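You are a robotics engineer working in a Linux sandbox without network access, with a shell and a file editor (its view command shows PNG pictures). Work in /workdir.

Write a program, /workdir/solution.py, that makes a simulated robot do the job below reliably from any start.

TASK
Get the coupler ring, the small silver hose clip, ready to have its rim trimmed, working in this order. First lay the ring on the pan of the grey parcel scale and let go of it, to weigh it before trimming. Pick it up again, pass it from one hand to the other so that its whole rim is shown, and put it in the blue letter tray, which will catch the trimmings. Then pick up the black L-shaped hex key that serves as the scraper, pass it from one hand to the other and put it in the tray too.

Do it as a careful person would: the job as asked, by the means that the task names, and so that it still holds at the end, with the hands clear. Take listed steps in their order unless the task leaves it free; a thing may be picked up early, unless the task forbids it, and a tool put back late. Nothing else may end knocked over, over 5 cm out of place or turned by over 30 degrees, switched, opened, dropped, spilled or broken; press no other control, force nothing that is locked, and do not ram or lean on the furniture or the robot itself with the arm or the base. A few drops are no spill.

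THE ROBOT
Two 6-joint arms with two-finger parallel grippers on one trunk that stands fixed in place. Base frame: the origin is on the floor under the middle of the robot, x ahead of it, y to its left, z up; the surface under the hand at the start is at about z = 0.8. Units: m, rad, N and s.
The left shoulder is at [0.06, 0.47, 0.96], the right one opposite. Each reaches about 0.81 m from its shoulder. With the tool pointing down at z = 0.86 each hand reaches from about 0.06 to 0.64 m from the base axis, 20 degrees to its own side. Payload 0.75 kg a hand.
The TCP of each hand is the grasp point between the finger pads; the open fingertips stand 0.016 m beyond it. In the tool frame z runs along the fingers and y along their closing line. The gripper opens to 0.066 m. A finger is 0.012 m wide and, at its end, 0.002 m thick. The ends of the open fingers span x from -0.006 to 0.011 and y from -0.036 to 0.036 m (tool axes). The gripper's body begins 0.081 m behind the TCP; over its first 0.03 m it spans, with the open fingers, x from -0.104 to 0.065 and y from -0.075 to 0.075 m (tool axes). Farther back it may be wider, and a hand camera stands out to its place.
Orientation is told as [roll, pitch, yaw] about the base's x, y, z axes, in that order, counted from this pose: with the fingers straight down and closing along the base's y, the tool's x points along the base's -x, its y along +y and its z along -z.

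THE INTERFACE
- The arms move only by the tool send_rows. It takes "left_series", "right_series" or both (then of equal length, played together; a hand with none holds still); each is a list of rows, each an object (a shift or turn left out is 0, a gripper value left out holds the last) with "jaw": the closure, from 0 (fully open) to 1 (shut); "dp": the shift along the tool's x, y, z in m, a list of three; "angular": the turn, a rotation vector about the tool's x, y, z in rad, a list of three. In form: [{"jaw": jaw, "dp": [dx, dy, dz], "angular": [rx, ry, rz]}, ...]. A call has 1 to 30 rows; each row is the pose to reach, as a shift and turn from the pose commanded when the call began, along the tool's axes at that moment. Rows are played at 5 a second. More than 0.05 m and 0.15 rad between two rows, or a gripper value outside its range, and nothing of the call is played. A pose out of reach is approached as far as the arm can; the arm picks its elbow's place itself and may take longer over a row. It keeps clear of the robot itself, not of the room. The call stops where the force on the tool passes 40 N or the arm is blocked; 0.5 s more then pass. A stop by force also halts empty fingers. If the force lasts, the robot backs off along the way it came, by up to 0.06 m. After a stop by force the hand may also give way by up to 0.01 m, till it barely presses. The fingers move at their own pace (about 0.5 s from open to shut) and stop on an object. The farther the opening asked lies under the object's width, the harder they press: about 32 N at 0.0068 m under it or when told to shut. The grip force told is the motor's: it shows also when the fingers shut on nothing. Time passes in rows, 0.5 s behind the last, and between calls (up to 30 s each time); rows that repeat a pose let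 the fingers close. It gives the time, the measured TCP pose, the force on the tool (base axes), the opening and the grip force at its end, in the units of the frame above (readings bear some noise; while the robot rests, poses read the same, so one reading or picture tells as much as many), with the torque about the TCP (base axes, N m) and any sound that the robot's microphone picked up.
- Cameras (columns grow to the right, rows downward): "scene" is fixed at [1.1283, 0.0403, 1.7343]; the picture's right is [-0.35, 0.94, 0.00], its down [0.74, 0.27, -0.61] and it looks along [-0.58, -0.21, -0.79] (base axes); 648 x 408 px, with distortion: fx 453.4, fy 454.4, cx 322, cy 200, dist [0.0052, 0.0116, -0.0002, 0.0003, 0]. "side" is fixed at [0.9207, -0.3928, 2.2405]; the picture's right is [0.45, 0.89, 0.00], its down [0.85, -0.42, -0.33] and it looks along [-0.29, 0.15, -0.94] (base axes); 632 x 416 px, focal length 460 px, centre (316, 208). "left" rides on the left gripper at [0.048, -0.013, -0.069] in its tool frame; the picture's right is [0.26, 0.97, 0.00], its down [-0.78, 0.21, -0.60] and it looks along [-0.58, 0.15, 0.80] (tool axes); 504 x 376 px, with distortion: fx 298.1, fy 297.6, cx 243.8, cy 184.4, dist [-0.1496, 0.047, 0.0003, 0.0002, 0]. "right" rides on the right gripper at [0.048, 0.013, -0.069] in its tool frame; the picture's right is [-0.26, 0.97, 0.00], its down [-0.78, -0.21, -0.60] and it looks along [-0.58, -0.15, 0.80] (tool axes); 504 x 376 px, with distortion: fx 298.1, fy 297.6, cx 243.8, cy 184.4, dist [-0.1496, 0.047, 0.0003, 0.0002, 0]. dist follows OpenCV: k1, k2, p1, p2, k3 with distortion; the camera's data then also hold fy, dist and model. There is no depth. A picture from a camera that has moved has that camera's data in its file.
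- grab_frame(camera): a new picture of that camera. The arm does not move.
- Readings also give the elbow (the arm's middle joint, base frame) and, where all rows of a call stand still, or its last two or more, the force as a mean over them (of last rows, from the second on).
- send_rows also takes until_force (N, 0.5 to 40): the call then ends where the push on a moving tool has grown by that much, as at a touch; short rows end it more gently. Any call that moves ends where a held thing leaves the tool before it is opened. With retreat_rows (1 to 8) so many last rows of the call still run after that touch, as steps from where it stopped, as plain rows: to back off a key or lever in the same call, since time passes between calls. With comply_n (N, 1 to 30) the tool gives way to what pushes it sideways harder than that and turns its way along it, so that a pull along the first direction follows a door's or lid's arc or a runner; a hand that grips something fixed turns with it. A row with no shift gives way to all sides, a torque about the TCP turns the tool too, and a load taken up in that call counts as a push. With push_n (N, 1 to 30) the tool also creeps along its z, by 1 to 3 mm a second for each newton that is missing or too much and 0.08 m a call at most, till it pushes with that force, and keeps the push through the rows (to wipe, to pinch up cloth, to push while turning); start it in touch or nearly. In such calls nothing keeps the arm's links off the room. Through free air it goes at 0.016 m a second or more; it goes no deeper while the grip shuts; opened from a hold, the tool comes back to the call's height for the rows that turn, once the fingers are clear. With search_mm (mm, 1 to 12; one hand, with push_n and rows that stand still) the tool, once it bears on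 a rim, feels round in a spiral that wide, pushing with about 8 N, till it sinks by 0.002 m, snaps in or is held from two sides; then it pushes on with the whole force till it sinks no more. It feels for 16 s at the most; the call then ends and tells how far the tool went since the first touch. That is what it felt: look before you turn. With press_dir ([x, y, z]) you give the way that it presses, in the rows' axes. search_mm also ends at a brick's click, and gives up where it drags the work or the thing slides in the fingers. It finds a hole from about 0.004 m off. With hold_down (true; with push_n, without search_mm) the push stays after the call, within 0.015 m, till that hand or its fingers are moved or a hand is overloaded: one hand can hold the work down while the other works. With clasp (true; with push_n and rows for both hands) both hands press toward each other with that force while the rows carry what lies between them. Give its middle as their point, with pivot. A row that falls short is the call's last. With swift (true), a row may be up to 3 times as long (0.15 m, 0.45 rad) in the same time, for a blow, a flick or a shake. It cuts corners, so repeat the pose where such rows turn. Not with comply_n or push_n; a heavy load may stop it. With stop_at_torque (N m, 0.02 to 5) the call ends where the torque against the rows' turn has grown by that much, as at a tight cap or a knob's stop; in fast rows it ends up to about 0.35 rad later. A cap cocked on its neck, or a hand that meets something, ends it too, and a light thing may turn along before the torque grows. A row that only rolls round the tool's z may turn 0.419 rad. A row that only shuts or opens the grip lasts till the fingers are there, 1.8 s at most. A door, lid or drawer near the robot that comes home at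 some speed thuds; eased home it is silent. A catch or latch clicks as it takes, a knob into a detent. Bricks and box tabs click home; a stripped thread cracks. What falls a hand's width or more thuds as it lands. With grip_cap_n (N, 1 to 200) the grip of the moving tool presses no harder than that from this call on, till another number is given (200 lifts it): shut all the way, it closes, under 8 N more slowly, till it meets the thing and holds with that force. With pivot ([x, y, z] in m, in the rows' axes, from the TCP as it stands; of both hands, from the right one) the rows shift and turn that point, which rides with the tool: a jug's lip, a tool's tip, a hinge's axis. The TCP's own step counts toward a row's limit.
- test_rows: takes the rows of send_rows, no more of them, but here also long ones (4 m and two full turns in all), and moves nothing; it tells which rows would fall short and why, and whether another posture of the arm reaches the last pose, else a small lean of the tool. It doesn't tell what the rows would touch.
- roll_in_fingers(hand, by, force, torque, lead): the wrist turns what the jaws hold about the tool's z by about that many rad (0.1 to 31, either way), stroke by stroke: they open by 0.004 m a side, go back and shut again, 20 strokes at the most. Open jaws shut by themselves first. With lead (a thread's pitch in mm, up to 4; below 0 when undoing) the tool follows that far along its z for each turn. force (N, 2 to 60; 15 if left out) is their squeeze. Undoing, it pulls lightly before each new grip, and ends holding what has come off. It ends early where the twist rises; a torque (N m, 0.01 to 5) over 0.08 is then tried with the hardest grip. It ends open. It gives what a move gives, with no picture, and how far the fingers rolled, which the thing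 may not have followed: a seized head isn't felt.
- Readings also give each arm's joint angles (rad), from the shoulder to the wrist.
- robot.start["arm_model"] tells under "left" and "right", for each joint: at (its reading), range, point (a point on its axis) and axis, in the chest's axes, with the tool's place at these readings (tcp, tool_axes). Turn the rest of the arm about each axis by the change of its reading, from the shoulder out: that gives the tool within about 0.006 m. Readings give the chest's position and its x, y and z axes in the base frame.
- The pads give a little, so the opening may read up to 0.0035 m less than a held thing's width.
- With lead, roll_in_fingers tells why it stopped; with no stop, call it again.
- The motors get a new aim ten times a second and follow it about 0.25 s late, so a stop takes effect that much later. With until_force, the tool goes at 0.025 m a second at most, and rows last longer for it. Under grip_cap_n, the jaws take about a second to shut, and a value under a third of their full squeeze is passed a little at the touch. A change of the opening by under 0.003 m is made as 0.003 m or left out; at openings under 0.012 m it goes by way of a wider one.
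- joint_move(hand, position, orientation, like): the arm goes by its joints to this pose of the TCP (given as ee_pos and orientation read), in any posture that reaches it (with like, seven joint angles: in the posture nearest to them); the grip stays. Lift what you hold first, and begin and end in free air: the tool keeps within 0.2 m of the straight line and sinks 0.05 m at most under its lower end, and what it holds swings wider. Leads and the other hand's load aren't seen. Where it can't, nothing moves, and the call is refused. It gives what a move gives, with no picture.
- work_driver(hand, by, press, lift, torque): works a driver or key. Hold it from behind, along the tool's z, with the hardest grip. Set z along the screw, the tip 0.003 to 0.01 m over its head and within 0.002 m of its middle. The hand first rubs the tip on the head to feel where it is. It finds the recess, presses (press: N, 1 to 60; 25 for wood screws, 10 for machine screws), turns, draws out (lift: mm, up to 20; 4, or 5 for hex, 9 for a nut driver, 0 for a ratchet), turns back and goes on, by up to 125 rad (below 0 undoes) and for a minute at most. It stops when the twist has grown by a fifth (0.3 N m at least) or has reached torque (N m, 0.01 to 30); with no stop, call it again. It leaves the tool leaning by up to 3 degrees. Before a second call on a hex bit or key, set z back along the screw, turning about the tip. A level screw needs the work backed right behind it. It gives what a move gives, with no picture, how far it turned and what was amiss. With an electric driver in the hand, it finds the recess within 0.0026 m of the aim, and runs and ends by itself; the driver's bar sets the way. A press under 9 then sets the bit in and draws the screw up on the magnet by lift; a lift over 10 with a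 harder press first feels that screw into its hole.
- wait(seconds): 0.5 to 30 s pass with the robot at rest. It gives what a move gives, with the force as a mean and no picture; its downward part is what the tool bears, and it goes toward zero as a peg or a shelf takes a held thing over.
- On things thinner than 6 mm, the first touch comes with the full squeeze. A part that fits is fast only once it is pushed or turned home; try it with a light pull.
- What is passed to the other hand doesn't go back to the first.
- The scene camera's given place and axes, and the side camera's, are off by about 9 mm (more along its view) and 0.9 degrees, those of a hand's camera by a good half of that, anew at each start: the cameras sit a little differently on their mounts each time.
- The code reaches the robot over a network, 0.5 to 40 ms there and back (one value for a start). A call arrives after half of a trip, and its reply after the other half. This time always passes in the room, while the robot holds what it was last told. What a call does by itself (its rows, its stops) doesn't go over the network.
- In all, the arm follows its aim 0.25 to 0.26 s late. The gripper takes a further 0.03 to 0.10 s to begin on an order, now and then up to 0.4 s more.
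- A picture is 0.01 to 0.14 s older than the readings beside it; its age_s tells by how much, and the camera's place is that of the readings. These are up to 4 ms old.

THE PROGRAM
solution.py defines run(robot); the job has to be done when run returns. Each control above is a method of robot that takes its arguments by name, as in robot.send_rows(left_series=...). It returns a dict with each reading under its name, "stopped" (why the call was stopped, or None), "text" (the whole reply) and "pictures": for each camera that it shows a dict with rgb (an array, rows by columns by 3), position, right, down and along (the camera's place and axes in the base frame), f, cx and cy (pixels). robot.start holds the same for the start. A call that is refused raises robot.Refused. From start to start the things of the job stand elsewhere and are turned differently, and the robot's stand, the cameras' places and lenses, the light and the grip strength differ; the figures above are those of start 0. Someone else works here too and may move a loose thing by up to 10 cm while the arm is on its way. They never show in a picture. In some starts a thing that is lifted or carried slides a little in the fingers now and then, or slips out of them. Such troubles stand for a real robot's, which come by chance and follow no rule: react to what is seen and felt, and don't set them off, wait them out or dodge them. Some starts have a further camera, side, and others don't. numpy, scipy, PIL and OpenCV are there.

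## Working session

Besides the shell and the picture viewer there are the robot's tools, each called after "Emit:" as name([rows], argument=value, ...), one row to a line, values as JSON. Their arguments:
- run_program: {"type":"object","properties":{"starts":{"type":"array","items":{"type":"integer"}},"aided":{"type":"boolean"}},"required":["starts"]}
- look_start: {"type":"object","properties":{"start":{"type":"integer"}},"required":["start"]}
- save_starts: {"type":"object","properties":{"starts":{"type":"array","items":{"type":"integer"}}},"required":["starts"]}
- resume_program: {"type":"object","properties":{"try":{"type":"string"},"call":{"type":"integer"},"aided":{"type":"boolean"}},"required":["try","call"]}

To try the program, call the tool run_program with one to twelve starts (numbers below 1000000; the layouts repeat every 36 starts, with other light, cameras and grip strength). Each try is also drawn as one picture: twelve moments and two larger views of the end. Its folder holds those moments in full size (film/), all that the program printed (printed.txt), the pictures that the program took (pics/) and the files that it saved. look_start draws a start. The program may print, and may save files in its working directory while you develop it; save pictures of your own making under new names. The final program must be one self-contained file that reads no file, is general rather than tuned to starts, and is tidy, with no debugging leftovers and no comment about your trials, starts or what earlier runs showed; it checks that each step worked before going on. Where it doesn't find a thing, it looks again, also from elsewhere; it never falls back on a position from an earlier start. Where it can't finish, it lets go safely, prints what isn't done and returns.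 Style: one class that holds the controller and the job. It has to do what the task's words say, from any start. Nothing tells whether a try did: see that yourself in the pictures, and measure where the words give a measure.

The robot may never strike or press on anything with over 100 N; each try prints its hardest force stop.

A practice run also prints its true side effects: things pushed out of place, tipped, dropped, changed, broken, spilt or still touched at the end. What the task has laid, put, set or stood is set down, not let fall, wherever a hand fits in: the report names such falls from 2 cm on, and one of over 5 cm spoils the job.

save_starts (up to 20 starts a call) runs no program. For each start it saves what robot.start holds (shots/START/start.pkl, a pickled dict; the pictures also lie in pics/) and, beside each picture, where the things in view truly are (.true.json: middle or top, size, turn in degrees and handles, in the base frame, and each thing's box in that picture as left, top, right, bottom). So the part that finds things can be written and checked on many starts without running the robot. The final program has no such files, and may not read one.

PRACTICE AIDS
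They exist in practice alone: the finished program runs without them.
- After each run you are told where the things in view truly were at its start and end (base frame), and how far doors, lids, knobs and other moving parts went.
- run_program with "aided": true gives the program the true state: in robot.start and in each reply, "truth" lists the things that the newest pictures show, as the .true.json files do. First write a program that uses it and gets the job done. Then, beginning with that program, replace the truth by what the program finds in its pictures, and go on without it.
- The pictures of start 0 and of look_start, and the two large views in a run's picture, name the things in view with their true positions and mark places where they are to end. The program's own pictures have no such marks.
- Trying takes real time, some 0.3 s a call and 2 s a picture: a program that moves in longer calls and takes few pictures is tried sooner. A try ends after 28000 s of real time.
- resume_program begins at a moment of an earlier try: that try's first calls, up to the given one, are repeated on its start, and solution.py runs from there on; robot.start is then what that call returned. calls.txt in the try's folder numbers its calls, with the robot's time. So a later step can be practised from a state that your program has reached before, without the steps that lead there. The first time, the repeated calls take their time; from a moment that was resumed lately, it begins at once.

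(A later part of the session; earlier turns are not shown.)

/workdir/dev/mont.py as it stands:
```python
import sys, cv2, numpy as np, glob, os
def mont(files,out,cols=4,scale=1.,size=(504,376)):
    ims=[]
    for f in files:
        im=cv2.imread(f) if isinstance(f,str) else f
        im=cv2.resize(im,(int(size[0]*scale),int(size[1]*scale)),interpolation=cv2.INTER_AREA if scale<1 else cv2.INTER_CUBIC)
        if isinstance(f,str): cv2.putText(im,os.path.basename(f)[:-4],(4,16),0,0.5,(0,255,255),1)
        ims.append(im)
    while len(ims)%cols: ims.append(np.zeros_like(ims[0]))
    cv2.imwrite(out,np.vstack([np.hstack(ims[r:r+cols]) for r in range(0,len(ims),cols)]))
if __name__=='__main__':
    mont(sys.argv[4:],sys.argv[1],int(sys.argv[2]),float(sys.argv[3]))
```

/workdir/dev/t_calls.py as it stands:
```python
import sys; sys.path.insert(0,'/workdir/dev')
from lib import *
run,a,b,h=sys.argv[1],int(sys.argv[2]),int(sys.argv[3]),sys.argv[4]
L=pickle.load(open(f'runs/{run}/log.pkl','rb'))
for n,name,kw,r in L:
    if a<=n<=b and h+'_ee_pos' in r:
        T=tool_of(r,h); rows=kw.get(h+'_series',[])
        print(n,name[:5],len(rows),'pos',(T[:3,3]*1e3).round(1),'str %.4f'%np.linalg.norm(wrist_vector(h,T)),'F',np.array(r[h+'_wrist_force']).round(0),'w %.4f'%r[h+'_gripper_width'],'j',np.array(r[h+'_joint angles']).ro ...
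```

```bash
cd /workdir; sed -n '/pick_up/,$p' runs/015_start20/dbg.txt | grep -v "box" | cut -c1-230 | sed -n 18,75p; grep -n -B3 -A3 '!!' runs/015_start21/dbg.txt runs/015_start25/dbg.txt | cut -c1-200
```

```text
[53] t84 survey right tray
[53] t84 pick_up left ring
  [58] look_closer ring sup 0.67 shown 1.00 moved [ 3.3 18.   0.1] rot [-1. -2. -1.] hturn -1
  [60] look_closer ring sup 0.69 shown 1.00 moved [-0.6 -1.6 -0.8] rot [-1. -2. -0.] hturn -0
  [62] look_closer ring sup 0.72 shown 1.00 moved [ 0.3 -0.6  0.7] rot [-0. -2. -0.] hturn -0
  [70] touched, off goal mm [ 1.3 -1.9  1.9] tilt 35
  [71] grasp w 0.0389 in hand [ 3.5 -0.  12.7]
  [75] look_at_hold ring sup 0.70 shown 0.79 moved [-0.1 -0.4 -2.3] rot [ 0. -0.  0.] hturn -36
[75] t113 hand_over left ring
   !! call 76 send_rows stopped in row 3 (left hand): the force on the tool passed its limit at 40 N (the readings are from after the stop); the commanded pose is now the measured one |  []
  [81] look_at_hold ring sup 0.63 shown 0.77 moved [ 0.4  0.5 -0. ] rot [0. 0. 0.] hturn -32
  [83] look_at_hold ring sup 0.69 shown 0.76 moved [0.2 0.1 0.1] rot [ 0. -0. -0.] hturn -12
  [85] look_at_hold ring sup 0.65 shown 0.79 moved [-0.7 -0.4 -0.3] rot [-0.  0. -0.] hturn 56
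Trouble in passing the ring and putting it in the tray: it found no way there; nothing moved
[87] t140 recover 
    (move took 4 calls, left 27.2 mm of 20.0)
Trouble in passing the ring and putting it in the tray: the left arm was stopped on its way
[93] t147 recover 
[95] t150 hand_over left ring
  [99] look_at_hold ring sup 0.56 shown 0.78 moved [-0.2 -0.2  0.1] rot [-0.  0. -0.] hturn 36
  [103] watch ring sup 0.63 shown 1.00 moved [-2.4  3.3  4.5] rot [ 3. -1. -0.] hturn 48
  [105] watch ring sup 0.65 shown 1.00 moved [ 3.1 -1.9 -0. ] rot [ 1.  1. -0.] hturn 4
  [107] watch ring sup 0.65 shown 1.00 moved [ 2.3 -1.1  0.4] rot [-0.  1.  0.] hturn 16
  [111] watch ring sup 0.66 shown 1.00 moved [-0.  -0.4  0.3] rot [0. 0. 0.] hturn 16
  [112] grasp w 0.0465 in hand [ 2.3 -0.7  9.4]
[116] t187 put right ring tray
  place cost 5.8 tilt 24 at [ 0.597 -0.095  0.823]
  [120] look_at_hold ring sup 0.64 shown 0.83 moved [-1.4 -2.8  1.1] rot [0. 1. 0.] hturn 44
  place cost 6.0 tilt 24 at [ 0.597 -0.095  0.823]
  [121] look_at_hold ring sup 0.60 shown 0.82 moved [ 0.1 -0.1 -0. ] rot [-0. -0. -0.] hturn -0
  [131] touched, off goal mm [ 2.   0.3 -2.9] tilt 24
[134] t208 find ring
  [138] sight ring q 1.13 sup 0.66 shown 1.00 at [ 0.585 -0.097  0.808] off [-15.   1.  -2.]
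Done: passing the ring and putting it in the tray
[138] t215 find key
  [140] sight key q 0.79 sup 0.94 shown 1.00 at [ 0.393 -0.063  0.799] off [ -6. -18.  -3.]
[140] t218 survey right tray
[140] t218 pick_up left key
  [144] look_closer key sup 0.89 shown 1.00 moved [12.8 17.1  2.1] rot [-1. -0.  0.] hturn 0
   !! call 148 send_rows stopped in row 2 (left hand): the force on the tool passed its limit at 40 N (the readings are from after the stop); the commanded pose is now the measured one |  []
    (move took 6 calls, left 13.1 mm of 7.0)
  [151] look_closer key sup 0.91 shown 0.46 moved [-5.7 -1.   1.7] rot [-0. -0.  0.] hturn 0
  [155] look_closer key sup 0.91 shown 0.42 moved [-1.7  1.   4.4] rot [-0. -1.  0.] hturn 0
  [161] touched, off goal mm [ 0.1 -0.9  4.5] tilt 18
Trouble in passing the key and putting it in the tray: the left hand shut to 0.0000 m, so not on the key
[162] t253 recover 
[164] t257 find key
  [167] sight key q 0.72 sup 0.72 shown 1.00 at [ 0.405 -0.051  0.803] off [ 8. -4. -5.]
[167] t263 survey right tray
[167] t263 pick_up left key
    (move took 7 calls, left 16.2 mm of 10.0)
  [175] look_closer key sup 0.91 shown 1.00 moved [-3.   5.3 -1. ] rot [-0.  0.  0.] hturn 0
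  [180] look_closer key sup 0.88 shown 1.00 moved [ 1.  -1.9 -0.8] rot [-2. -1. -1.] hturn -1
    (move took 4 calls, left 10.5 mm of 5.7)
  [186] look_closer key sup 0.87 shown 0.69 moved [-0.2 -6.5 -0.8] rot [-0.  0.  1.] hturn 1
  [190] touched, off goal mm [0.7 1.5 5. ] tilt 18
  [191] grasp w 0.0040 in hand [20.2 -0.8 17.7]
   !! call 192 send_rows stopped in row 10 (left hand): the force on the tool passed its limit at 40 N (the readings are from after the stop); the commanded pose is now the measured one |  []
runs/015_start21/dbg.txt-26-  place cost 6.4 tilt 40 at [ 0.36  -0.187  0.84 ]
runs/015_start21/dbg.txt-27-  [32] look_at_hold ring sup 0.80 shown 0.73 moved [-0.1  0.1  0. ] rot [-0.  0.  0.] hturn 0
runs/015_start21/dbg.txt-28-  [39] touched, off goal mm [ 0.2 -0.5 -2.3] tilt 40
runs/015_start21/dbg.txt:29:   !! call 41 send_rows stopped in row 13 (left hand): the force on the tool passed its limit at 40 N (the readings are from after the stop); the commanded pose is now the 
runs/015_start21/dbg.txt:30:   !! call 43 send_rows stopped in row 4 (left hand): the force on the tool passed its limit at 40 N (the readings are from after the stop); the commanded pose is now the m
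runs/015_start21/dbg.txt-31-[45] t77 find ring
runs/015_start21/dbg.txt-32-  [49] sight ring q 0.69 sup 0.49 shown 1.00 at [ 0.365 -0.194  0.82 ] off [ 4. -6. -4.]
runs/015_start21/dbg.txt-33-  [49] box scale sup 0.78 shown 0.66 at [ 0.376 -0.227  0.795] tilt 1.8
--
runs/015_start21/dbg.txt-42-  [60] look_closer ring sup 0.67 shown 1.00 moved [ 0.3 -0.3  0.4] rot [ 2. -3.  0.] hturn 0
runs/015_start21/dbg.txt-43-  [66] touched, off goal mm [ 2.1 -2.8  4. ] tilt 40
runs/015_start21/dbg.txt-44-  [67] grasp w 0.0391 in hand [ 3.5  0.  12.9]
runs/015_start21/dbg.txt:45:   !! call 68 send_rows stopped in row 9 (left hand): the force on the tool passed its limit at 40 N (the readings are from after the stop); the commanded pose is now the m
runs/015_start21/dbg.txt:46:   !! call 71 send_rows stopped in row 2 (left hand): the force on the tool passed its limit at 40 N (the readings are from after the stop); the commanded pose is now the m
runs/015_start21/dbg.txt-47-  [73] look_at_hold ring sup 0.77 shown 0.76 moved [-0.7  2.7 -2.4] rot [1. 1. 0.] hturn -8
runs/015_start21/dbg.txt-48-[73] t119 hand_over left ring
runs/015_start21/dbg.txt-49-  [76] look_at_hold ring sup 0.74 shown 0.75 moved [ 0.1 -1.3  0.2] rot [-1.  4.  0.] hturn -0
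--
runs/015_start25/dbg.txt-33-  place cost 6.7 tilt 40 at [ 0.369 -0.18   0.839]
runs/015_start25/dbg.txt-34-  [36] look_at_hold ring sup 0.72 shown 0.81 moved [-0.   0.1 -0.2] rot [-0.  0.  0.] hturn 0
runs/015_start25/dbg.txt-35-  [46] touched, off goal mm [-0.6  0.  -1.9] tilt 40
runs/015_start25/dbg.txt:36:   !! call 48 send_rows stopped in row 13 (left hand): the force on the tool passed its limit at 40 N (the readings are from after the stop); the commanded pose is now the 
runs/015_start25/dbg.txt-37-[49] t89 find ring
runs/015_start25/dbg.txt-38-  [53] sight ring q 1.16 sup 0.66 shown 1.00 at [ 0.364 -0.185  0.824] off [-7. -2. -0.]
runs/015_start25/dbg.txt-39-  [53] box scale sup 0.82 shown 0.62 at [ 0.365 -0.224  0.799] tilt 1.9
--
runs/015_start25/dbg.txt-48-  [64] look_closer ring sup 0.66 shown 1.00 moved [ 1.  -1.9 -0.2] rot [-2. -0. -0.] hturn -0
runs/015_start25/dbg.txt-49-  [70] touched, off goal mm [ 0.3 -1.7  4.9] tilt 40
runs/015_start25/dbg.txt-50-  [71] grasp w 0.0391 in hand [ 3.5  0.  12.9]
runs/015_start25/dbg.txt:51:   !! call 72 send_rows stopped in row 9 (left hand): the force on the tool passed its limit at 40 N (the readings are from after the stop); the commanded pose is now the m
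runs/015_start25/dbg.txt-52-  [76] look_at_hold ring sup 0.70 shown 0.74 moved [-2.7  6.  -3.3] rot [-1.  0. -0.] hturn 8
runs/015_start25/dbg.txt-53-[76] t130 hand_over left ring
runs/015_start25/dbg.txt-54-  [79] look_at_hold ring sup 0.50 shown 0.75 moved [0.2 0.4 0.6] rot [-0. -1. -0.] hturn -0
```

```bash
cd /workdir; python3 dev/t_calls.py 015_start21 38 46 left; python3 dev/t_calls.py 015_start21 66 73 left; python3 dev/t_calls.py 015_start20 70 98 left; python3 dev/t_calls.py 015_start20 84 90 right; python3 dev/mont.py v/a.png 3 1 runs/015_start23/ov_0{17,19,21,43,45,47}.jpg
```

```text
38 send_ 1 pos [ 361.1 -188.9  837.3] str 0.5944 F [ 1. -6. 10.] w 0.0389 j [ 1.147  1.136  0.581 -0.021  0.712  0.033] 
39 send_ 1 pos [ 360.5 -187.3  837.2] str 0.5947 F [-1.  0.  3.] w 0.0389 j [ 1.147  1.133  0.581 -0.023  0.724  0.031] 
40 send_ 1 pos [ 358.4 -188.1  837.8] str 0.5947 F [  7. -20.   4.] w 0.0545 j [ 1.15   1.133  0.583 -0.023  0.728  0.033] 
41 send_ 13 pos [ 348.  -168.4  914.5] str 0.5854 F [-1.  2.  1.] w 0.0548 j [ 1.152  0.927  0.717 -0.026  0.819  0.04 ] stopped in row 13 (l
42 joint 0 pos [ 347.8 -167.6  909.7] str 0.5853 F [ 2. -3.  5.] w 0.0548 j [ 1.152  0.934  0.717 -0.026  0.82   0.04 ] 
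43 send_ 4 pos [ 349.7 -165.6  912.1] str 0.5836 F [-12.  29.  -3.] w 0.0548 j [ 1.148  0.922  0.737 -0.023  0.81   0.026] stopped in row 4 (le
44 joint 0 pos [ 349.2 -164.9  905.8] str 0.5834 F [-4.  9.  2.] w 0.0548 j [ 1.148  0.927  0.742 -0.023  0.806  0.026] 
45 send_ 4 pos [ 350.6 -168.7  917.6] str 0.5848 F [  5. -10.  -5.] w 0.0548 j [ 1.148  0.922  0.726 -0.019  0.803  0.031] 
46 send_ 20 pos [ 257.4  436.5 1040.2] str 0.3394 F [11. -4.  6.] w 0.0548 j [ 0.169 -0.555  2.149 -0.002  1.51  -0.049] 
66 send_ 1 pos [ 361.1 -188.8  837. ] str 0.5940 F [ 14. -30.   4.] w 0.0658 j [ 1.119  1.134  0.59   0.131  0.705 -0.22 ] 
67 send_ 1 pos [ 365.4 -184.   836.6] str 0.5940 F [ 6. -6.  5.] w 0.0391 j [ 1.11   1.133  0.59   0.129  0.724 -0.213] 
68 send_ 9 pos [ 355.8 -164.2  904.4] str 0.5850 F [ 1. -4.  0.] w 0.0391 j [ 1.112  0.941  0.723  0.11   0.813 -0.183] stopped in row 9 (le
69 joint 0 pos [ 356.1 -163.7  899.7] str 0.5848 F [ 1. -3.  4.] w 0.0391 j [ 1.112  0.948  0.723  0.108  0.812 -0.183] 
70 send_ 5 pos [ 355.3 -164.9  904.7] str 0.5853 F [ 5. -9. -6.] w 0.0389 j [ 1.112  0.944  0.716  0.119  0.817 -0.195] 
71 send_ 2 pos [ 355.5 -164.5  920.7] str 0.5846 F [ 2. -2.  2.] w 0.0391 j [ 1.112  0.915  0.728  0.115  0.815 -0.187] stopped in row 2 (le
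72 joint 0 pos [ 354.9 -164.2  915.6] str 0.5843 F [ 1. -1.  5.] w 0.0389 j [ 1.112  0.922  0.728  0.115  0.815 -0.187] 
70 send_ 1 pos [ 324.9 -174.1  838.2] str 0.5804 F [-4. 11.  4.] w 0.0660 j [ 1.168  1.019  0.778  0.072  0.719 -0.136] 
71 send_ 1 pos [ 326.2 -172.   838.1] str 0.5810 F [-8. 18.  4.] w 0.0389 j [ 1.164  1.018  0.773  0.068  0.735 -0.134] 
72 send_ 6 pos [ 324.6 -169.5  861.5] str 0.5860 F [ 0.  1. -8.] w 0.0389 j [ 1.164  1.004  0.712  0.065  0.843 -0.122] 
73 send_ 3 pos [ 323.8 -171.5  876. ] str 0.5865 F [-0.  1. -8.] w 0.0389 j [ 1.166  0.988  0.7    0.07   0.857 -0.122] 
74 send_ 7 pos [ 363.8 -162.1  924.6] str 0.6014 F [-16.  30.  -5.] w 0.0389 j [ 1.096  1.042  0.436  0.105  1.059 -0.185] 
76 send_ 20 pos [ 360.  -152.6  911.3] str 0.5976 F [-13.  25.  -4.] w 0.0389 j [ 1.08   1.014  0.52   0.162  1.054 -0.087] stopped in row 3 (le
77 joint 0 pos [ 359.7 -151.7  905.1] str 0.5972 F [-5. 10.  3.] w 0.0389 j [ 1.082  1.016  0.536  0.161  1.047 -0.089] 
78 send_ 20 pos [339.4 -83.1 888.1] str 0.5600 F [ 18. -24.  -5.] w 0.0389 j [0.867 0.883 0.979 0.911 1.152 1.028] 
79 send_ 20 pos [392.9 -10.2 956.5] str 0.4865 F [ 16. -13.  -8.] w 0.0389 j [0.637 0.724 1.475 1.728 1.258 2.222] 
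80 send_ 5 pos [418.   16.  970.4] str 0.4653 F [ 16. -11.  -9.] w 0.0389 j [0.585 0.689 1.587 1.906 1.283 2.477] 
82 send_ 8 pos [419.7  15.  971.1] str 0.5171 F [-15.   8.   3.] w 0.0389 j [0.557 0.766 1.295 1.543 1.382 2.559] 
84 send_ 6 pos [421.3  15.1 972.4] str 0.5172 F [-5.  2.  2.] w 0.0389 j [0.553 0.815 1.293 1.662 1.452 2.646] 
86 send_ 0 pos [421.8  15.4 971.5] str 0.5174 F [-5.  2.  3.] w 0.0389 j [0.552 0.817 1.293 1.662 1.454 2.646] 
87 send_ 0 pos [421.8  15.5 970.8] str 0.5173 F [-16.   8.   5.] w 0.0389 j [0.552 0.819 1.292 1.663 1.454 2.646] 
88 send_ 0 pos [421.9  15.4 971. ] str 0.5175 F [-14.   8.   4.] w 0.0389 j [0.552 0.82  1.29  1.663 1.456 2.646] 
89 send_ 0 pos [422.   15.4 971.1] str 0.5176 F [-12.   8.   4.] w 0.0389 j [0.552 0.82  1.29  1.663 1.456 2.646] 
90 send_ 0 pos [422.1  15.3 971.1] str 0.5177 F [-11.   7.   4.] w 0.0389 j [0.552 0.82  1.29  1.663 1.456 2.646] 
91 send_ 0 pos [422.2  15.3 971.1] str 0.5178 F [-12.   6.   4.] w 0.0389 j [0.552 0.82  1.288 1.663 1.456 2.646] 
92 send_ 7 pos [425.4  20.9 970.7] str 0.5172 F [ 14. -10.  -5.] w 0.0389 j [0.539 0.82  1.292 1.658 1.466 2.642] 
93 joint 0 pos [425.1  21.5 967. ] str 0.5172 F [-2.  2.  4.] w 0.0389 j [0.538 0.826 1.293 1.655 1.468 2.641] 
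94 send_ 0 pos [425.1  21.5 964.8] str 0.5174 F [-5.  4.  4.] w 0.0389 j [0.538 0.829 1.293 1.655 1.466 2.641] 
95 send_ 6 pos [453.2  85.3 962.7] str 0.5139 F [ 4. -3.  4.] w 0.0389 j [0.403 0.824 1.312 1.583 1.585 2.63 ] 
96 send_ 0 pos [452.9  85.9 961. ] str 0.5134 F [ 1. -1.  3.] w 0.0389 j [0.401 0.826 1.318 1.583 1.587 2.63 ] 
97 send_ 0 pos [452.8  86.  960.7] str 0.5132 F [-1. -1.  4.] w 0.0389 j [0.401 0.826 1.318 1.583 1.587 2.63 ] 
98 send_ 8 pos [426.2  15.5 970. ] str 0.5647 F [-23.  17.   2.] w 0.0389 j [0.553 0.906 0.941 1.326 1.56  2.587] 
84 send_ 0 pos [ 248.8 -442.1 1028.2] str 0.3287 F [ 0.  1. -0.] w 0.0660 j [ 0.15  -0.559  2.19  -0.003  1.51  -0.047] 
86 send_ 20 pos [ 450.9 -272.7 1033.7] str 0.5595 F [-17. -19.  -3.] w 0.0660 j [ 0.792  0.733  0.984 -1.031  2.189  1.798] 
87 send_ 12 pos [ 458.7 -199.   992.4] str 0.5825 F [-18. -24.   1.] w 0.0660 j [ 0.923  0.988  0.75  -1.243  2.185  2.185] 
88 send_ 5 pos [ 451.9 -142.8 1008.1] str 0.6049 F [2. 3. 2.] w 0.0660 j [ 1.014  1.185  0.295 -1.407  2.196  1.937] 
89 send_ 4 pos [ 451.5 -143.   998.7] str 0.6038 F [10. 17. -2.] w 0.0660 j [ 1.014  1.175  0.358 -1.389  2.192  1.97 ] 
90 send_ 2 pos [ 451.5 -143.1  998.7] str 0.6037 F [10. 15. -3.] w 0.0660 j [ 1.014  1.175  0.358 -1.389  2.192  1.97 ] 
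```

View /workdir/v/a.png

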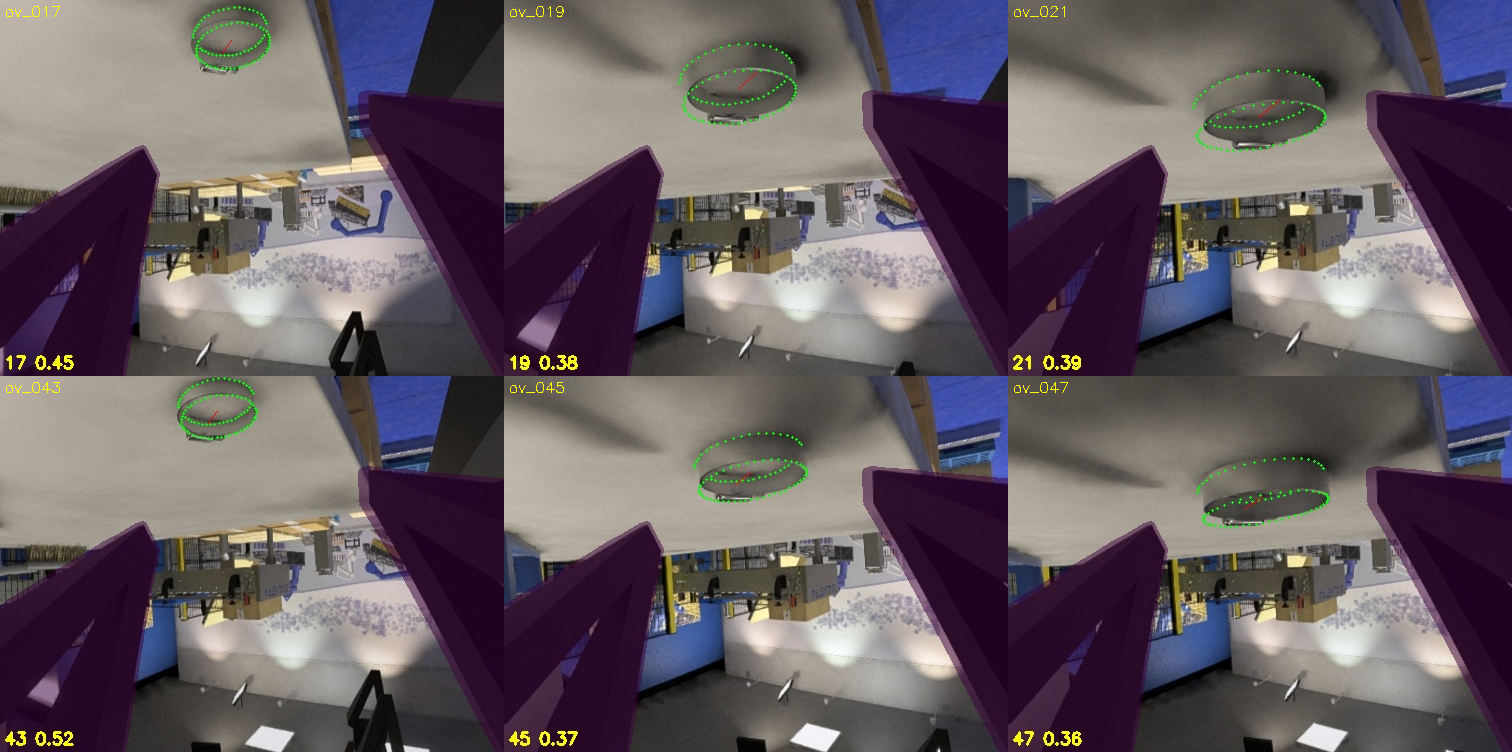

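```bash
cd /workdir; cat src/c_finders.py; python3 dev/mont.py v/a.png 3 1 runs/015_start20/ov_0{62,75,81,85,99}.jpg runs/015_start20/ov_{103,105,111,120}.jpg
```

```text
# ---------------------------------------------------------------- finding things

def search_step(view, plane):
    return np.clip(pixel_size(view, plane[:3, 3]) * 0.75, 0.0006, 0.0015)


def ring_candidates(view, plane, half, count):
    """Likely poses of a ring whose middle lies about on the plane, with their scores."""
    step = search_step(view, plane)
    x, y = np.meshgrid(*[span(RING_RADIUS + 10 * step, step)] * 2, indexing="ij")
    off = (np.hypot(x, y) - RING_RADIUS) / step
    band = np.exp(-off ** 2 / 6) - 0.3 * np.exp(-off ** 2 / 40)
    kernel = band * np.exp(2j * np.arctan2(x, y)) / band.clip(0).sum()
    flat, seen, points = flatten(view, view.light, plane, half, step)
    field = edge_field(flat, seen, False)
    score = correlate(field.real, kernel.real) + correlate(field.imag, kernel.imag)
    return [(pose_of(points[at], plane[:3, :3]), score[at]) for at in peaks(score, count, 0.025 / step)]


def tumbled_ring_candidates(view, plane, half, count):
    """Likely poses of a ring that leans on something or stands on its edge, where edges of all directions crowd."""
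    flat, seen, points = flatten(view, view.light, shifted(plane, 0.012 * UP), half, 0.001)
    field = edge_field(flat, seen, False)
    crowd = blurred(np.abs(field), 11) - np.hypot(blurred(field.real, 11), blurred(field.imag, 11))
    stands = [pose_of([0, 0, RING_RADIUS * np.sin(tilt) + RING_HEIGHT / 2 * np.cos(tilt) - 0.018], turn(z=yaw) @ turn(x=tilt))
              for tilt, yaws in ((0.45, np.linspace(0, 2 * np.pi, 10)), (np.pi / 2, np.linspace(0, np.pi, 25))) for yaw in yaws[1:]]
    shifts = grid(span(0.02, 0.0015), span(0.02, 0.0015), span(0.008, 0.008))
    return [(best_shift(view, ring_outline, shifted(np.array(stands), points[at]), shifts, False), crowd[at])
            for at in peaks(crowd, count, 35)]


def all_round(view, fit):
    """How well the weaker parts of a ring's outline are borne out; rounded corners and parallel lines score low."""
    sector = np.int32((np.arctan2(fit.points[:, 1], fit.points[:, 0]) / np.pi + 1) * 4) % 8
    edge_on = abs(unit(to_local(fit.pose, view.pose[:3, 3]))[2]) < 0.4
    return 0.0 if edge_on else np.sort(np.bincount(sector, fit.match) / np.bincount(sector))[:5].mean()


def housing_turn(view, ring, trust=0.0):
    """The ring's pose, turned so that x points to its screw housing and y to the screw's head.

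    With trust, the given turn is kept unless another one fits the edges better by that much.
    """
    field = edge_field(view.light, view.free, False)
    band = cv2.convexHull(np.int32(project(view, to_base(ring, RING_RIMS))))
    outside = cv2.fillConvexPoly(np.ones_like(view.free), band, 0.0)
    field *= cv2.erode(outside, np.ones((3, 3)))
    turns, scores = [], []
    for angle, flip in product(np.radians(np.arange(-180, 180, 4)), (0, np.pi)):
        turns.append(pose_of(rotation=turn(z=angle) @ turn(x=flip)))
        pixels, normals = map(np.vstack, zip(*(hull_edges(project(view, to_base(ring @ turns[-1], part))) for part in HOUSING)))
        match = edge_match(field, pixels[:, None] + span(1, 1)[:, None] * normals[:, None], normals[:, None], False)
        scores.append(match.max(1).mean() / (0.3 + sample(outside, pixels, 0).mean()) + trust * (abs(angle) < 0.3))
    return ring @ turns[np.argmax(scores)]


def hull_edges(pixels):
    """Points along the convex hull of pixels, and its normals there."""
    corners = cv2.convexHull(np.float32(pixels))[:, 0]
    sides = np.roll(corners, -1, 0) - corners
    ends = np.cumsum(np.linalg.norm(sides, axis=1))
    along = np.arange(0, ends[-1], 1.0)
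    side = np.searchsorted(ends, along)
    return corners[side] + sides[side] - unit(sides)[side] * (ends[side] - along)[:, None], unit(sides)[side, ::-1] * [1, -1]


def key_candidates(view, plane, half, count):
    """Likely poses of a key that lies about on the plane, on either of its sides, with their scores.

    A key is a black line that stops at its ends; parts of it may be lost against a dark ground.
    """
    step = max(search_step(view, plane), 0.001)
    flat, seen, points = flatten(view, view.rgb.max(2), plane, np.add(half, 0.09), step)
    flat = blurred(flat, 0.6)
    disc = cv2.getStructuringElement(cv2.MORPH_ELLIPSE, (int(0.006 / step) * 2 + 1,) * 2)
    around = cv2.morphologyEx(flat, cv2.MORPH_CLOSE, disc)
    ground = np.percentile(flat[seen > 0], 75) + 1 if seen.any() else 255
    line = np.clip(3.3 * (1 - flat / (around + 1)) - 0.5, 0, 1) * np.clip(5 * around / ground - 1.2, 0, 1) * seen
    bare = (1 - line) * np.clip(5 * flat / ground - 1.8, 0, 1) * seen
    maybe = np.maximum(cv2.dilate(line, np.ones((3, 3))), 0.3 * (1 - seen))
    order = np.argsort(-np.where(beyond(plane, half, points) < 0, line, -1), axis=None)
    seeds = order[:np.clip((line > 0.3).sum(), 100, 12000)]
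    middle = np.array([KEY_LONG / 2, 0, 0])
    evidence, gaps = line - bare, np.array([0.007, 0.012, 0.017])

    def mean_at(image, frame, xs, ys):
        offsets = np.int32(np.round((grid(xs, ys, [0.0]) - middle) @ frame.T / step))
        return image.take(seeds[:, None] + offsets[:, 0] * image.shape[1] + offsets[:, 1], mode="clip").mean(1)

    frames = [turn(z=yaw) @ turn(x=flip) for yaw, flip in product(np.radians(np.arange(0, 360, 3)), (0, np.pi))]
    along, scores = np.linspace(0.002, KEY_LONG - 0.004, 14), []
    for frame in frames:
        score = (0.72 * mean_at(evidence, frame, along, [0.0])
                 + 0.28 * mean_at(evidence, frame, [KEY_LONG], np.linspace(0.01, KEY_SHORT - 0.002, 5))
                 - mean_at(line, frame, along[:-2:2], [-0.009, 0.009]))
        for xs, ys in ((-gaps, [0.0]), (KEY_LONG + gaps, [0.0]), ([KEY_LONG], KEY_SHORT + gaps)):
            score = score * (1 - 0.8 * mean_at(maybe, frame, xs, ys))
        scores.append(score)
    best, which = np.full(flat.shape, -1.0), np.zeros(flat.shape, int)
    best.flat[seeds], which.flat[seeds] = np.max(scores, 0), np.argmax(scores, 0)
    return [(pose_of(points[at], plane[:3, :3] @ frames[which[at]]) @ pose_of(-middle), max(best[at], 0.0))
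            for at in peaks(best, count, 0.02 / step)]


def refit(view, thing, guesses, slack, tilts, image=None):
    """Fits a thing that lies within slack of one of the guessed poses, tilted about its axes by about tilts.

    The first guess is the likeliest, so another one has to fit the better the farther it is turned from that.
    With an image, the thing is sought and judged in that, and only measured in the picture itself.
    """
    along = unit(to_base(guesses[0], thing.middle) - view.pose[:3, 3])
    right = unit(np.cross(view.pose[:3, 1], along))
    shifts = grid(span(slack, 0.0015), span(slack, 0.0015), span(slack, 0.004)) @ [right, np.cross(along, right), along]
    turns = [pose_of(thing.middle, turn(z=angle)) @ pose_of(-thing.middle) for angle in thing.turns]
    spread, fits = [slack / 2] * 3 + list(tilts), []
    for choice, guess in enumerate(guesses):
        pose = best_shift(view, thing.outline, guess @ turns, shifts, thing.signed, image)
        pose = fit_outline(view, thing.outline, pose, spread, (6, 3, 2), thing.signed, expected=guess).pose
        fit = fit_outline(view, thing.outline, pose, spread, (), thing.signed, image)
        fit.choice, fit.doubt = choice, 0.04 * (choice > 0) + 0.05 * angle_between(guess, guesses[0])
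        fits.append(fit)
    return max(fits, key=lambda fit: fit.support * fit.shown ** 0.5 - fit.doubt)


def box_candidates(view, image, box, plane, half, yaws):
    """Likely poses of a box that stands on the plane, by the edges of its silhouette."""
    step, size = 0.004, 161
    flat, seen, points = flatten(view, blurred(image, 0.7), plane, half, step)
    field = edge_field(flat, seen, box.signed)
    eye, scores = to_local(plane, view.pose[:3, 3]), []
    for yaw in yaws:
        on, outside = (part @ turn(z=yaw).T for part in box.outline(eye @ turn(z=yaw)))
        on, outside = ((eye + (part - eye) * eye[2] / (eye[2] - part[:, 2:]))[:, :2] for part in (on, outside))
        kernel = np.zeros((size, size), complex)
        np.add.at(kernel, tuple(np.clip(np.int32(np.round(on / step)) + size // 2, 0, size - 1).T),
                  (unit(outside - on) @ [1j, 1]) ** (1 if box.signed else 2))
        scores.append(sum(correlate(part(field), blurred(part(kernel).copy(), 1.0)) for part in (np.real, np.imag)))
    scores = np.array(scores)
    best = np.where(beyond(plane, half - 0.22, points) < 0, scores.max(0), -9)
    return [pose_of(points[at], turn(z=yaws[scores[:, at[0], at[1]].argmax()])) for at in peaks(best, 10, 4)]


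def find_box(view, box, centre, half, yaws=np.radians(np.arange(0, 360, 3)), tilt=0.01):
    """The best fit of a box on the table within half of the centre, seen by a camera that may be off by tilt."""
    image = box.image(view)
    spread, reaches = [0.03, 0.03, 0.3 * tilt, tilt, tilt, 0.1], (6, 3, 2) if tilt <= 0.01 else (20, 10, 5, 3, 2)
    poses = box_candidates(view, image, box, pose_of([*centre[:2], TABLE_Z]), np.add(half, 0.22), yaws)
    return max((fit_outline(view, box.outline, pose, spread, reaches, box.signed, image) for pose in poses),
               key=lambda fit: fit.support * fit.shown ** 0.5)


def display_behind(view, scale):
    """The scale's pose, turned so that x points away from the end with the display and the keys."""
    detail = np.abs(gradient_of(blurred(view.light, 0.7)))
    end = grid(np.arange(-0.1, -0.07, 0.002), span(0.065, 0.002), [SCALE_SIZE[2]])
    return max((scale, scale @ pose_of(rotation=turn(z=np.pi))),
               key=lambda pose: np.percentile(sample(detail, project(view, to_base(pose, end))), 75))


def not_blue(view):
    """An image in which blue things are dark, with their slots filled."""
    red, green, blue = np.moveaxis(blurred(view.rgb, 0.6), 2, 0)
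    share = np.clip((blue - (red + green) / 2) / (blue + 15), 0, 0.3)
    return 300 * (0.3 - cv2.morphologyEx(share, cv2.MORPH_CLOSE, np.ones((5, 5))))
```

View /workdir/v/a.png

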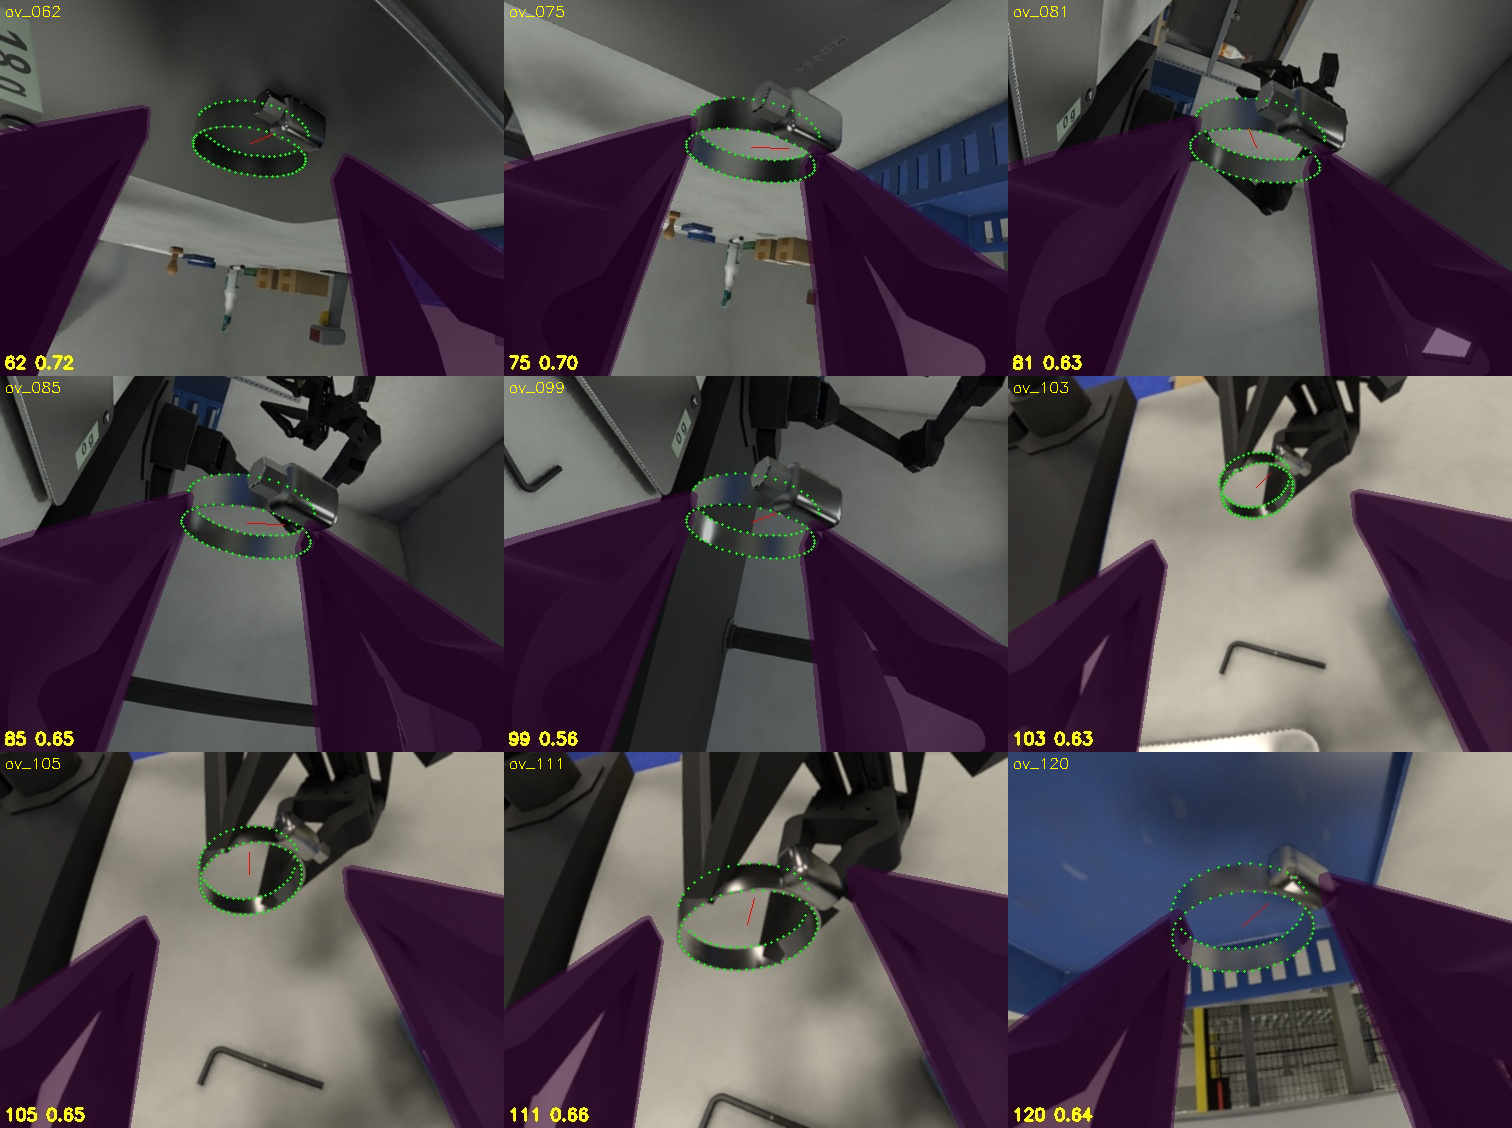

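```bash
cd /workdir; for d in runs/01[345]_*; do echo -n "${d#runs/}: "; grep -E "look_at_hold ring|grasp w 0.0[345]" $d/dbg.txt | awk '/grasp/{printf " |%s ", substr($4,4)} /look_at_hold/{printf "%s ", $NF}'; echo; done
```

```text
013_start0:  |401 -0 0 -0  |390 -4 0  |392 
013_start10:  |412 -0 0  |395 12 172 16 168  |493 8 -4 
013_start11:  |405 -4 -0  |405 -4 -8 -4  |409 8 0 
013_start4:  |408 -4 4  |391 -160 48  |499 152 0 
013_start5:  |393 4 -0  |393 8 -0  |480 -4 
013_start6:  |409 -4 0  |404 0 -0  |408 8 
014_start0:  |400 0 -0 0  |391 -4 4  |397  |394 144 72  |484 -0 
014_start12:  |408  |389 140 44 4 -168  |392 -0 20  |389 -60 -44 140  |481 80 0 
014_start13:  |407 -0 4  |410 0 -0  |404 -0 -4  |396 12 0 
014_start14:  |406 -0 0  |406 -8 4  |408 -4 
014_start15:  |407 8 12 -0  |389 -4 -0 0  |482 0 -0 
014_start17:  |396 -4 -0  |409 0 -0 0  |409 4 0 
015_start13:  |410 -0 -0  |407 -4 -4 0  |393 4 -0  |490 -68 0 
015_start16:  |410 4 -4  |410 -0 8  |399 -12 -0 
015_start18:  |406 0 -0 0  |393 0 -0  |489 -0 
015_start19:  |405 4 0  |412 -0 -68  |409 -8 
015_start20:  |403 -0 -4  |389 -36 -32 -12 56 36  |465 44 -0 
015_start21:  |403 56 -8 0  |391 -8 -0  |487 0 
015_start22:  |408 -4 -0  |394 4 -0  |406 8 0 
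015_start23:  |400 -4 0  |410 -0 0  |410 4 
015_start24:  |406 0 0  |400 -8 0  |403 4 
015_start25:  |405 160 0  |391 8 -0  |488 0 
```

```bash
cd /workdir; sed -n '/find ring/,$p' runs/015_start13/dbg.txt | grep -v "box" | cut -c1-200 | sed -n 1,75p
```

```text
[10] t18 find ring
  [12] sight ring q 0.57 sup 0.64 shown 1.00 at [0.236 0.007 0.803] off [  7. -12.  -3.]
[12] t20 survey right scale
[15] t32 pick_up right ring
  [18] look_closer ring sup 0.59 shown 1.00 moved [7.4 0.4 1.6] rot [-0. -0. -0.] hturn 4
  [21] look_closer ring sup 0.57 shown 1.00 moved [ 1.9 -1.1 -2.8] rot [-2. -1.  0.] hturn 0
  [23] look_closer ring sup 0.60 shown 1.00 moved [1.  1.6 1.1] rot [-2. -1.  0.] hturn 0
  [31] touched, off goal mm [2.3 3.4 2.3] tilt 0
  [32] grasp w 0.0410 in hand [ 3.5  0.  10.6]
  [35] look_at_hold ring sup 0.72 shown 0.80 moved [-0.8  0.1 -2.3] rot [-1. -2. -0.] hturn -0
[35] t61 put right ring scale
  place cost 0.2 tilt 0 at [ 0.38  -0.313  0.837]
  [38] look_at_hold ring sup 0.78 shown 0.80 moved [-0.2  0.1  0.7] rot [-0.  1. -0.] hturn -0
  [50] touched, off goal mm [-1.6 -0.8 -2.1] tilt 0
[52] t79 find ring
  [55] sight ring q 1.02 sup 0.61 shown 1.00 at [ 0.365 -0.314  0.825] off [-9.  2.  1.]
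Done: weighing the ring
[56] t86 find ring
  [57] sight ring q 1.02 sup 0.62 shown 1.00 at [ 0.365 -0.314  0.825] off [-0.  0.  0.]
[57] t86 survey right tray
[57] t86 pick_up right ring
  [59] look_closer ring sup 0.62 shown 1.00 moved [ 0.4 -3.6 -3.1] rot [-0. -1.  0.] hturn 0
  [61] look_closer ring sup 0.60 shown 1.00 moved [5.4 1.  0.5] rot [-1. -0. -0.] hturn -0
  [63] look_closer ring sup 0.56 shown 1.00 moved [2.2 0.5 0.6] rot [-0. -0.  0.] hturn 0
  [69] touched, off goal mm [2.8 0.9 3. ] tilt 0
  [70] grasp w 0.0407 in hand [ 3.5  0.  10.6]
  [72] look_at_hold ring sup 0.63 shown 0.75 moved [-0.4  0.3 -1.9] rot [0. 0. 0.] hturn -4
[72] t105 set_aside right ring left
  place cost 1.5 tilt 0 at [ 0.328 -0.023  0.817]
  [74] look_at_hold ring sup 0.62 shown 0.77 moved [ 0.1 -0.1 -0.2] rot [ 0. -0.  0.] hturn -4
  place cost 0.0 tilt 0 at [ 0.328 -0.023  0.817]
  [75] look_at_hold ring sup 0.62 shown 0.75 moved [-0.   0.1 -0.2] rot [-0. -0.  0.] hturn 0
  [85] touched, off goal mm [-1.2 -1.   0.6] tilt 0
[87] t125 find ring
  [90] sight ring q 0.95 sup 0.54 shown 1.00 at [ 0.316 -0.037  0.806] off [ -8. -10.  -0.]
[90] t128 pick_up left ring
  [93] look_closer ring sup 0.69 shown 1.00 moved [  7.7  15.4 -33.2] rot [0. 1. 0.] hturn -72
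  [95] look_closer ring sup 0.55 shown 1.00 moved [-4.2  1.7  7.2] rot [-0.  0.  0.] hturn -40
  [97] look_closer ring sup 0.62 shown 1.00 moved [-2.9 -6.9 15.6] rot [ 0.  0. -0.] hturn 160
  [99] look_closer ring sup 0.58 shown 1.00 moved [ 0.4 -1.3  1.4] rot [1. 0. 0.] hturn 68
  [101] look_closer ring sup 0.59 shown 1.00 moved [-0.8  2.2 -5.4] rot [ 0.  0. -0.] hturn -72
  [103] look_closer ring sup 0.59 shown 1.00 moved [ 0.8  0.9 13. ] rot [ 1. -0. -0.] hturn 88
  [106] look_closer ring sup 0.64 shown 1.00 moved [ -0.7  -0.9 -12.4] rot [ 0.  1. -0.] hturn -4
  [108] look_closer ring sup 0.57 shown 1.00 moved [-0.1  3.8  1.3] rot [-0.  0.  0.] hturn -60
Trouble in passing the ring and putting it in the tray: the left hand doesn't settle over the ring
[108] t154 recover 
[110] t158 find ring
  [112] sight ring q 1.25 sup 0.66 shown 1.00 at [ 0.322 -0.027  0.805] off [ 6. -6. 12.]
[112] t160 survey right tray
[112] t160 pick_up left ring
  [114] look_closer ring sup 0.69 shown 1.00 moved [  0.9   5.6 -27. ] rot [-0. -1.  0.] hturn 80
  [116] look_closer ring sup 0.61 shown 1.00 moved [-7.5 -3.8 16.9] rot [-1. -0.  0.] hturn 28
  [118] look_closer ring sup 0.54 shown 1.00 moved [-4.1 -1.4  7.8] rot [ 1. -1. -0.] hturn 68
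  [120] look_closer ring sup 0.62 shown 1.00 moved [ 1.3 -1.1 -0.7] rot [ 1. -1. -0.] hturn 8
  [122] look_closer ring sup 0.58 shown 1.00 moved [ 3.5  3.6 -6.5] rot [ 0.  0. -0.] hturn 8
  [129] touched, off goal mm [-1.2 -1.9 13.2] tilt 0
Trouble in passing the ring and putting it in the tray: the left hand met something above the ring
[129] t182 recover 
[130] t184 find ring
  [132] sight ring q 1.31 sup 0.69 shown 1.00 at [ 0.322 -0.028  0.804] off [ 6. -3.  8.]
[132] t186 survey right tray
[132] t186 pick_up left ring
  [134] look_closer ring sup 0.73 shown 1.00 moved [  1.6   7.9 -36.6] rot [-0. -0.  0.] hturn -84
  [136] look_closer ring sup 0.47 shown 1.00 moved [ -1.6 -15.6  17.6] rot [ 0. -1.  0.] hturn 80
  [138] look_closer ring sup 0.58 shown 1.00 moved [ 0.2 12.9  6. ] rot [-1. -1.  0.] hturn 52
  [141] look_closer ring sup 0.65 shown 1.00 moved [ -6.2 -13.4  -2.5] rot [-0.  0. -0.] hturn -64
  [143] look_closer ring sup 0.52 shown 1.00 moved [-1.2  4.1  9. ] rot [ 0. -0. -0.] hturn 8
  [145] look_closer ring sup 0.57 shown 1.00 moved [0.9 0.9 3.4] rot [ 0. -1. -0.] hturn 12
  [152] touched, off goal mm [ 0.4 -0.9  6.8] tilt 0
  [153] grasp w 0.0393 in hand [ 3.5  0.  10.6]
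  [156] look_at_hold ring sup 0.79 shown 0.74 moved [ 0.4  5.5 -0.1] rot [-3. -1. -0.] hturn 4
[156] t220 hand_over left ring
  [159] look_at_hold ring sup 0.58 shown 0.76 moved [-0.3  0.4  0.1] rot [-1. -1. -0.] hturn -0
  [163] watch ring sup 0.67 shown 1.00 moved [20.   4.9 23.7] rot [-1. -0.  0.] hturn 4
  [165] watch ring sup 0.65 shown 1.00 moved [ 1.5  1.3 -2.9] rot [1. 2. 0.] hturn 8
```

```bash
cd /workdir; python3 dev/mont.py v/a.png 3 1 runs/015_start13/ov_{090,093,095,097,099,101,103,114,116}.jpg
```

```text
(no output)
```

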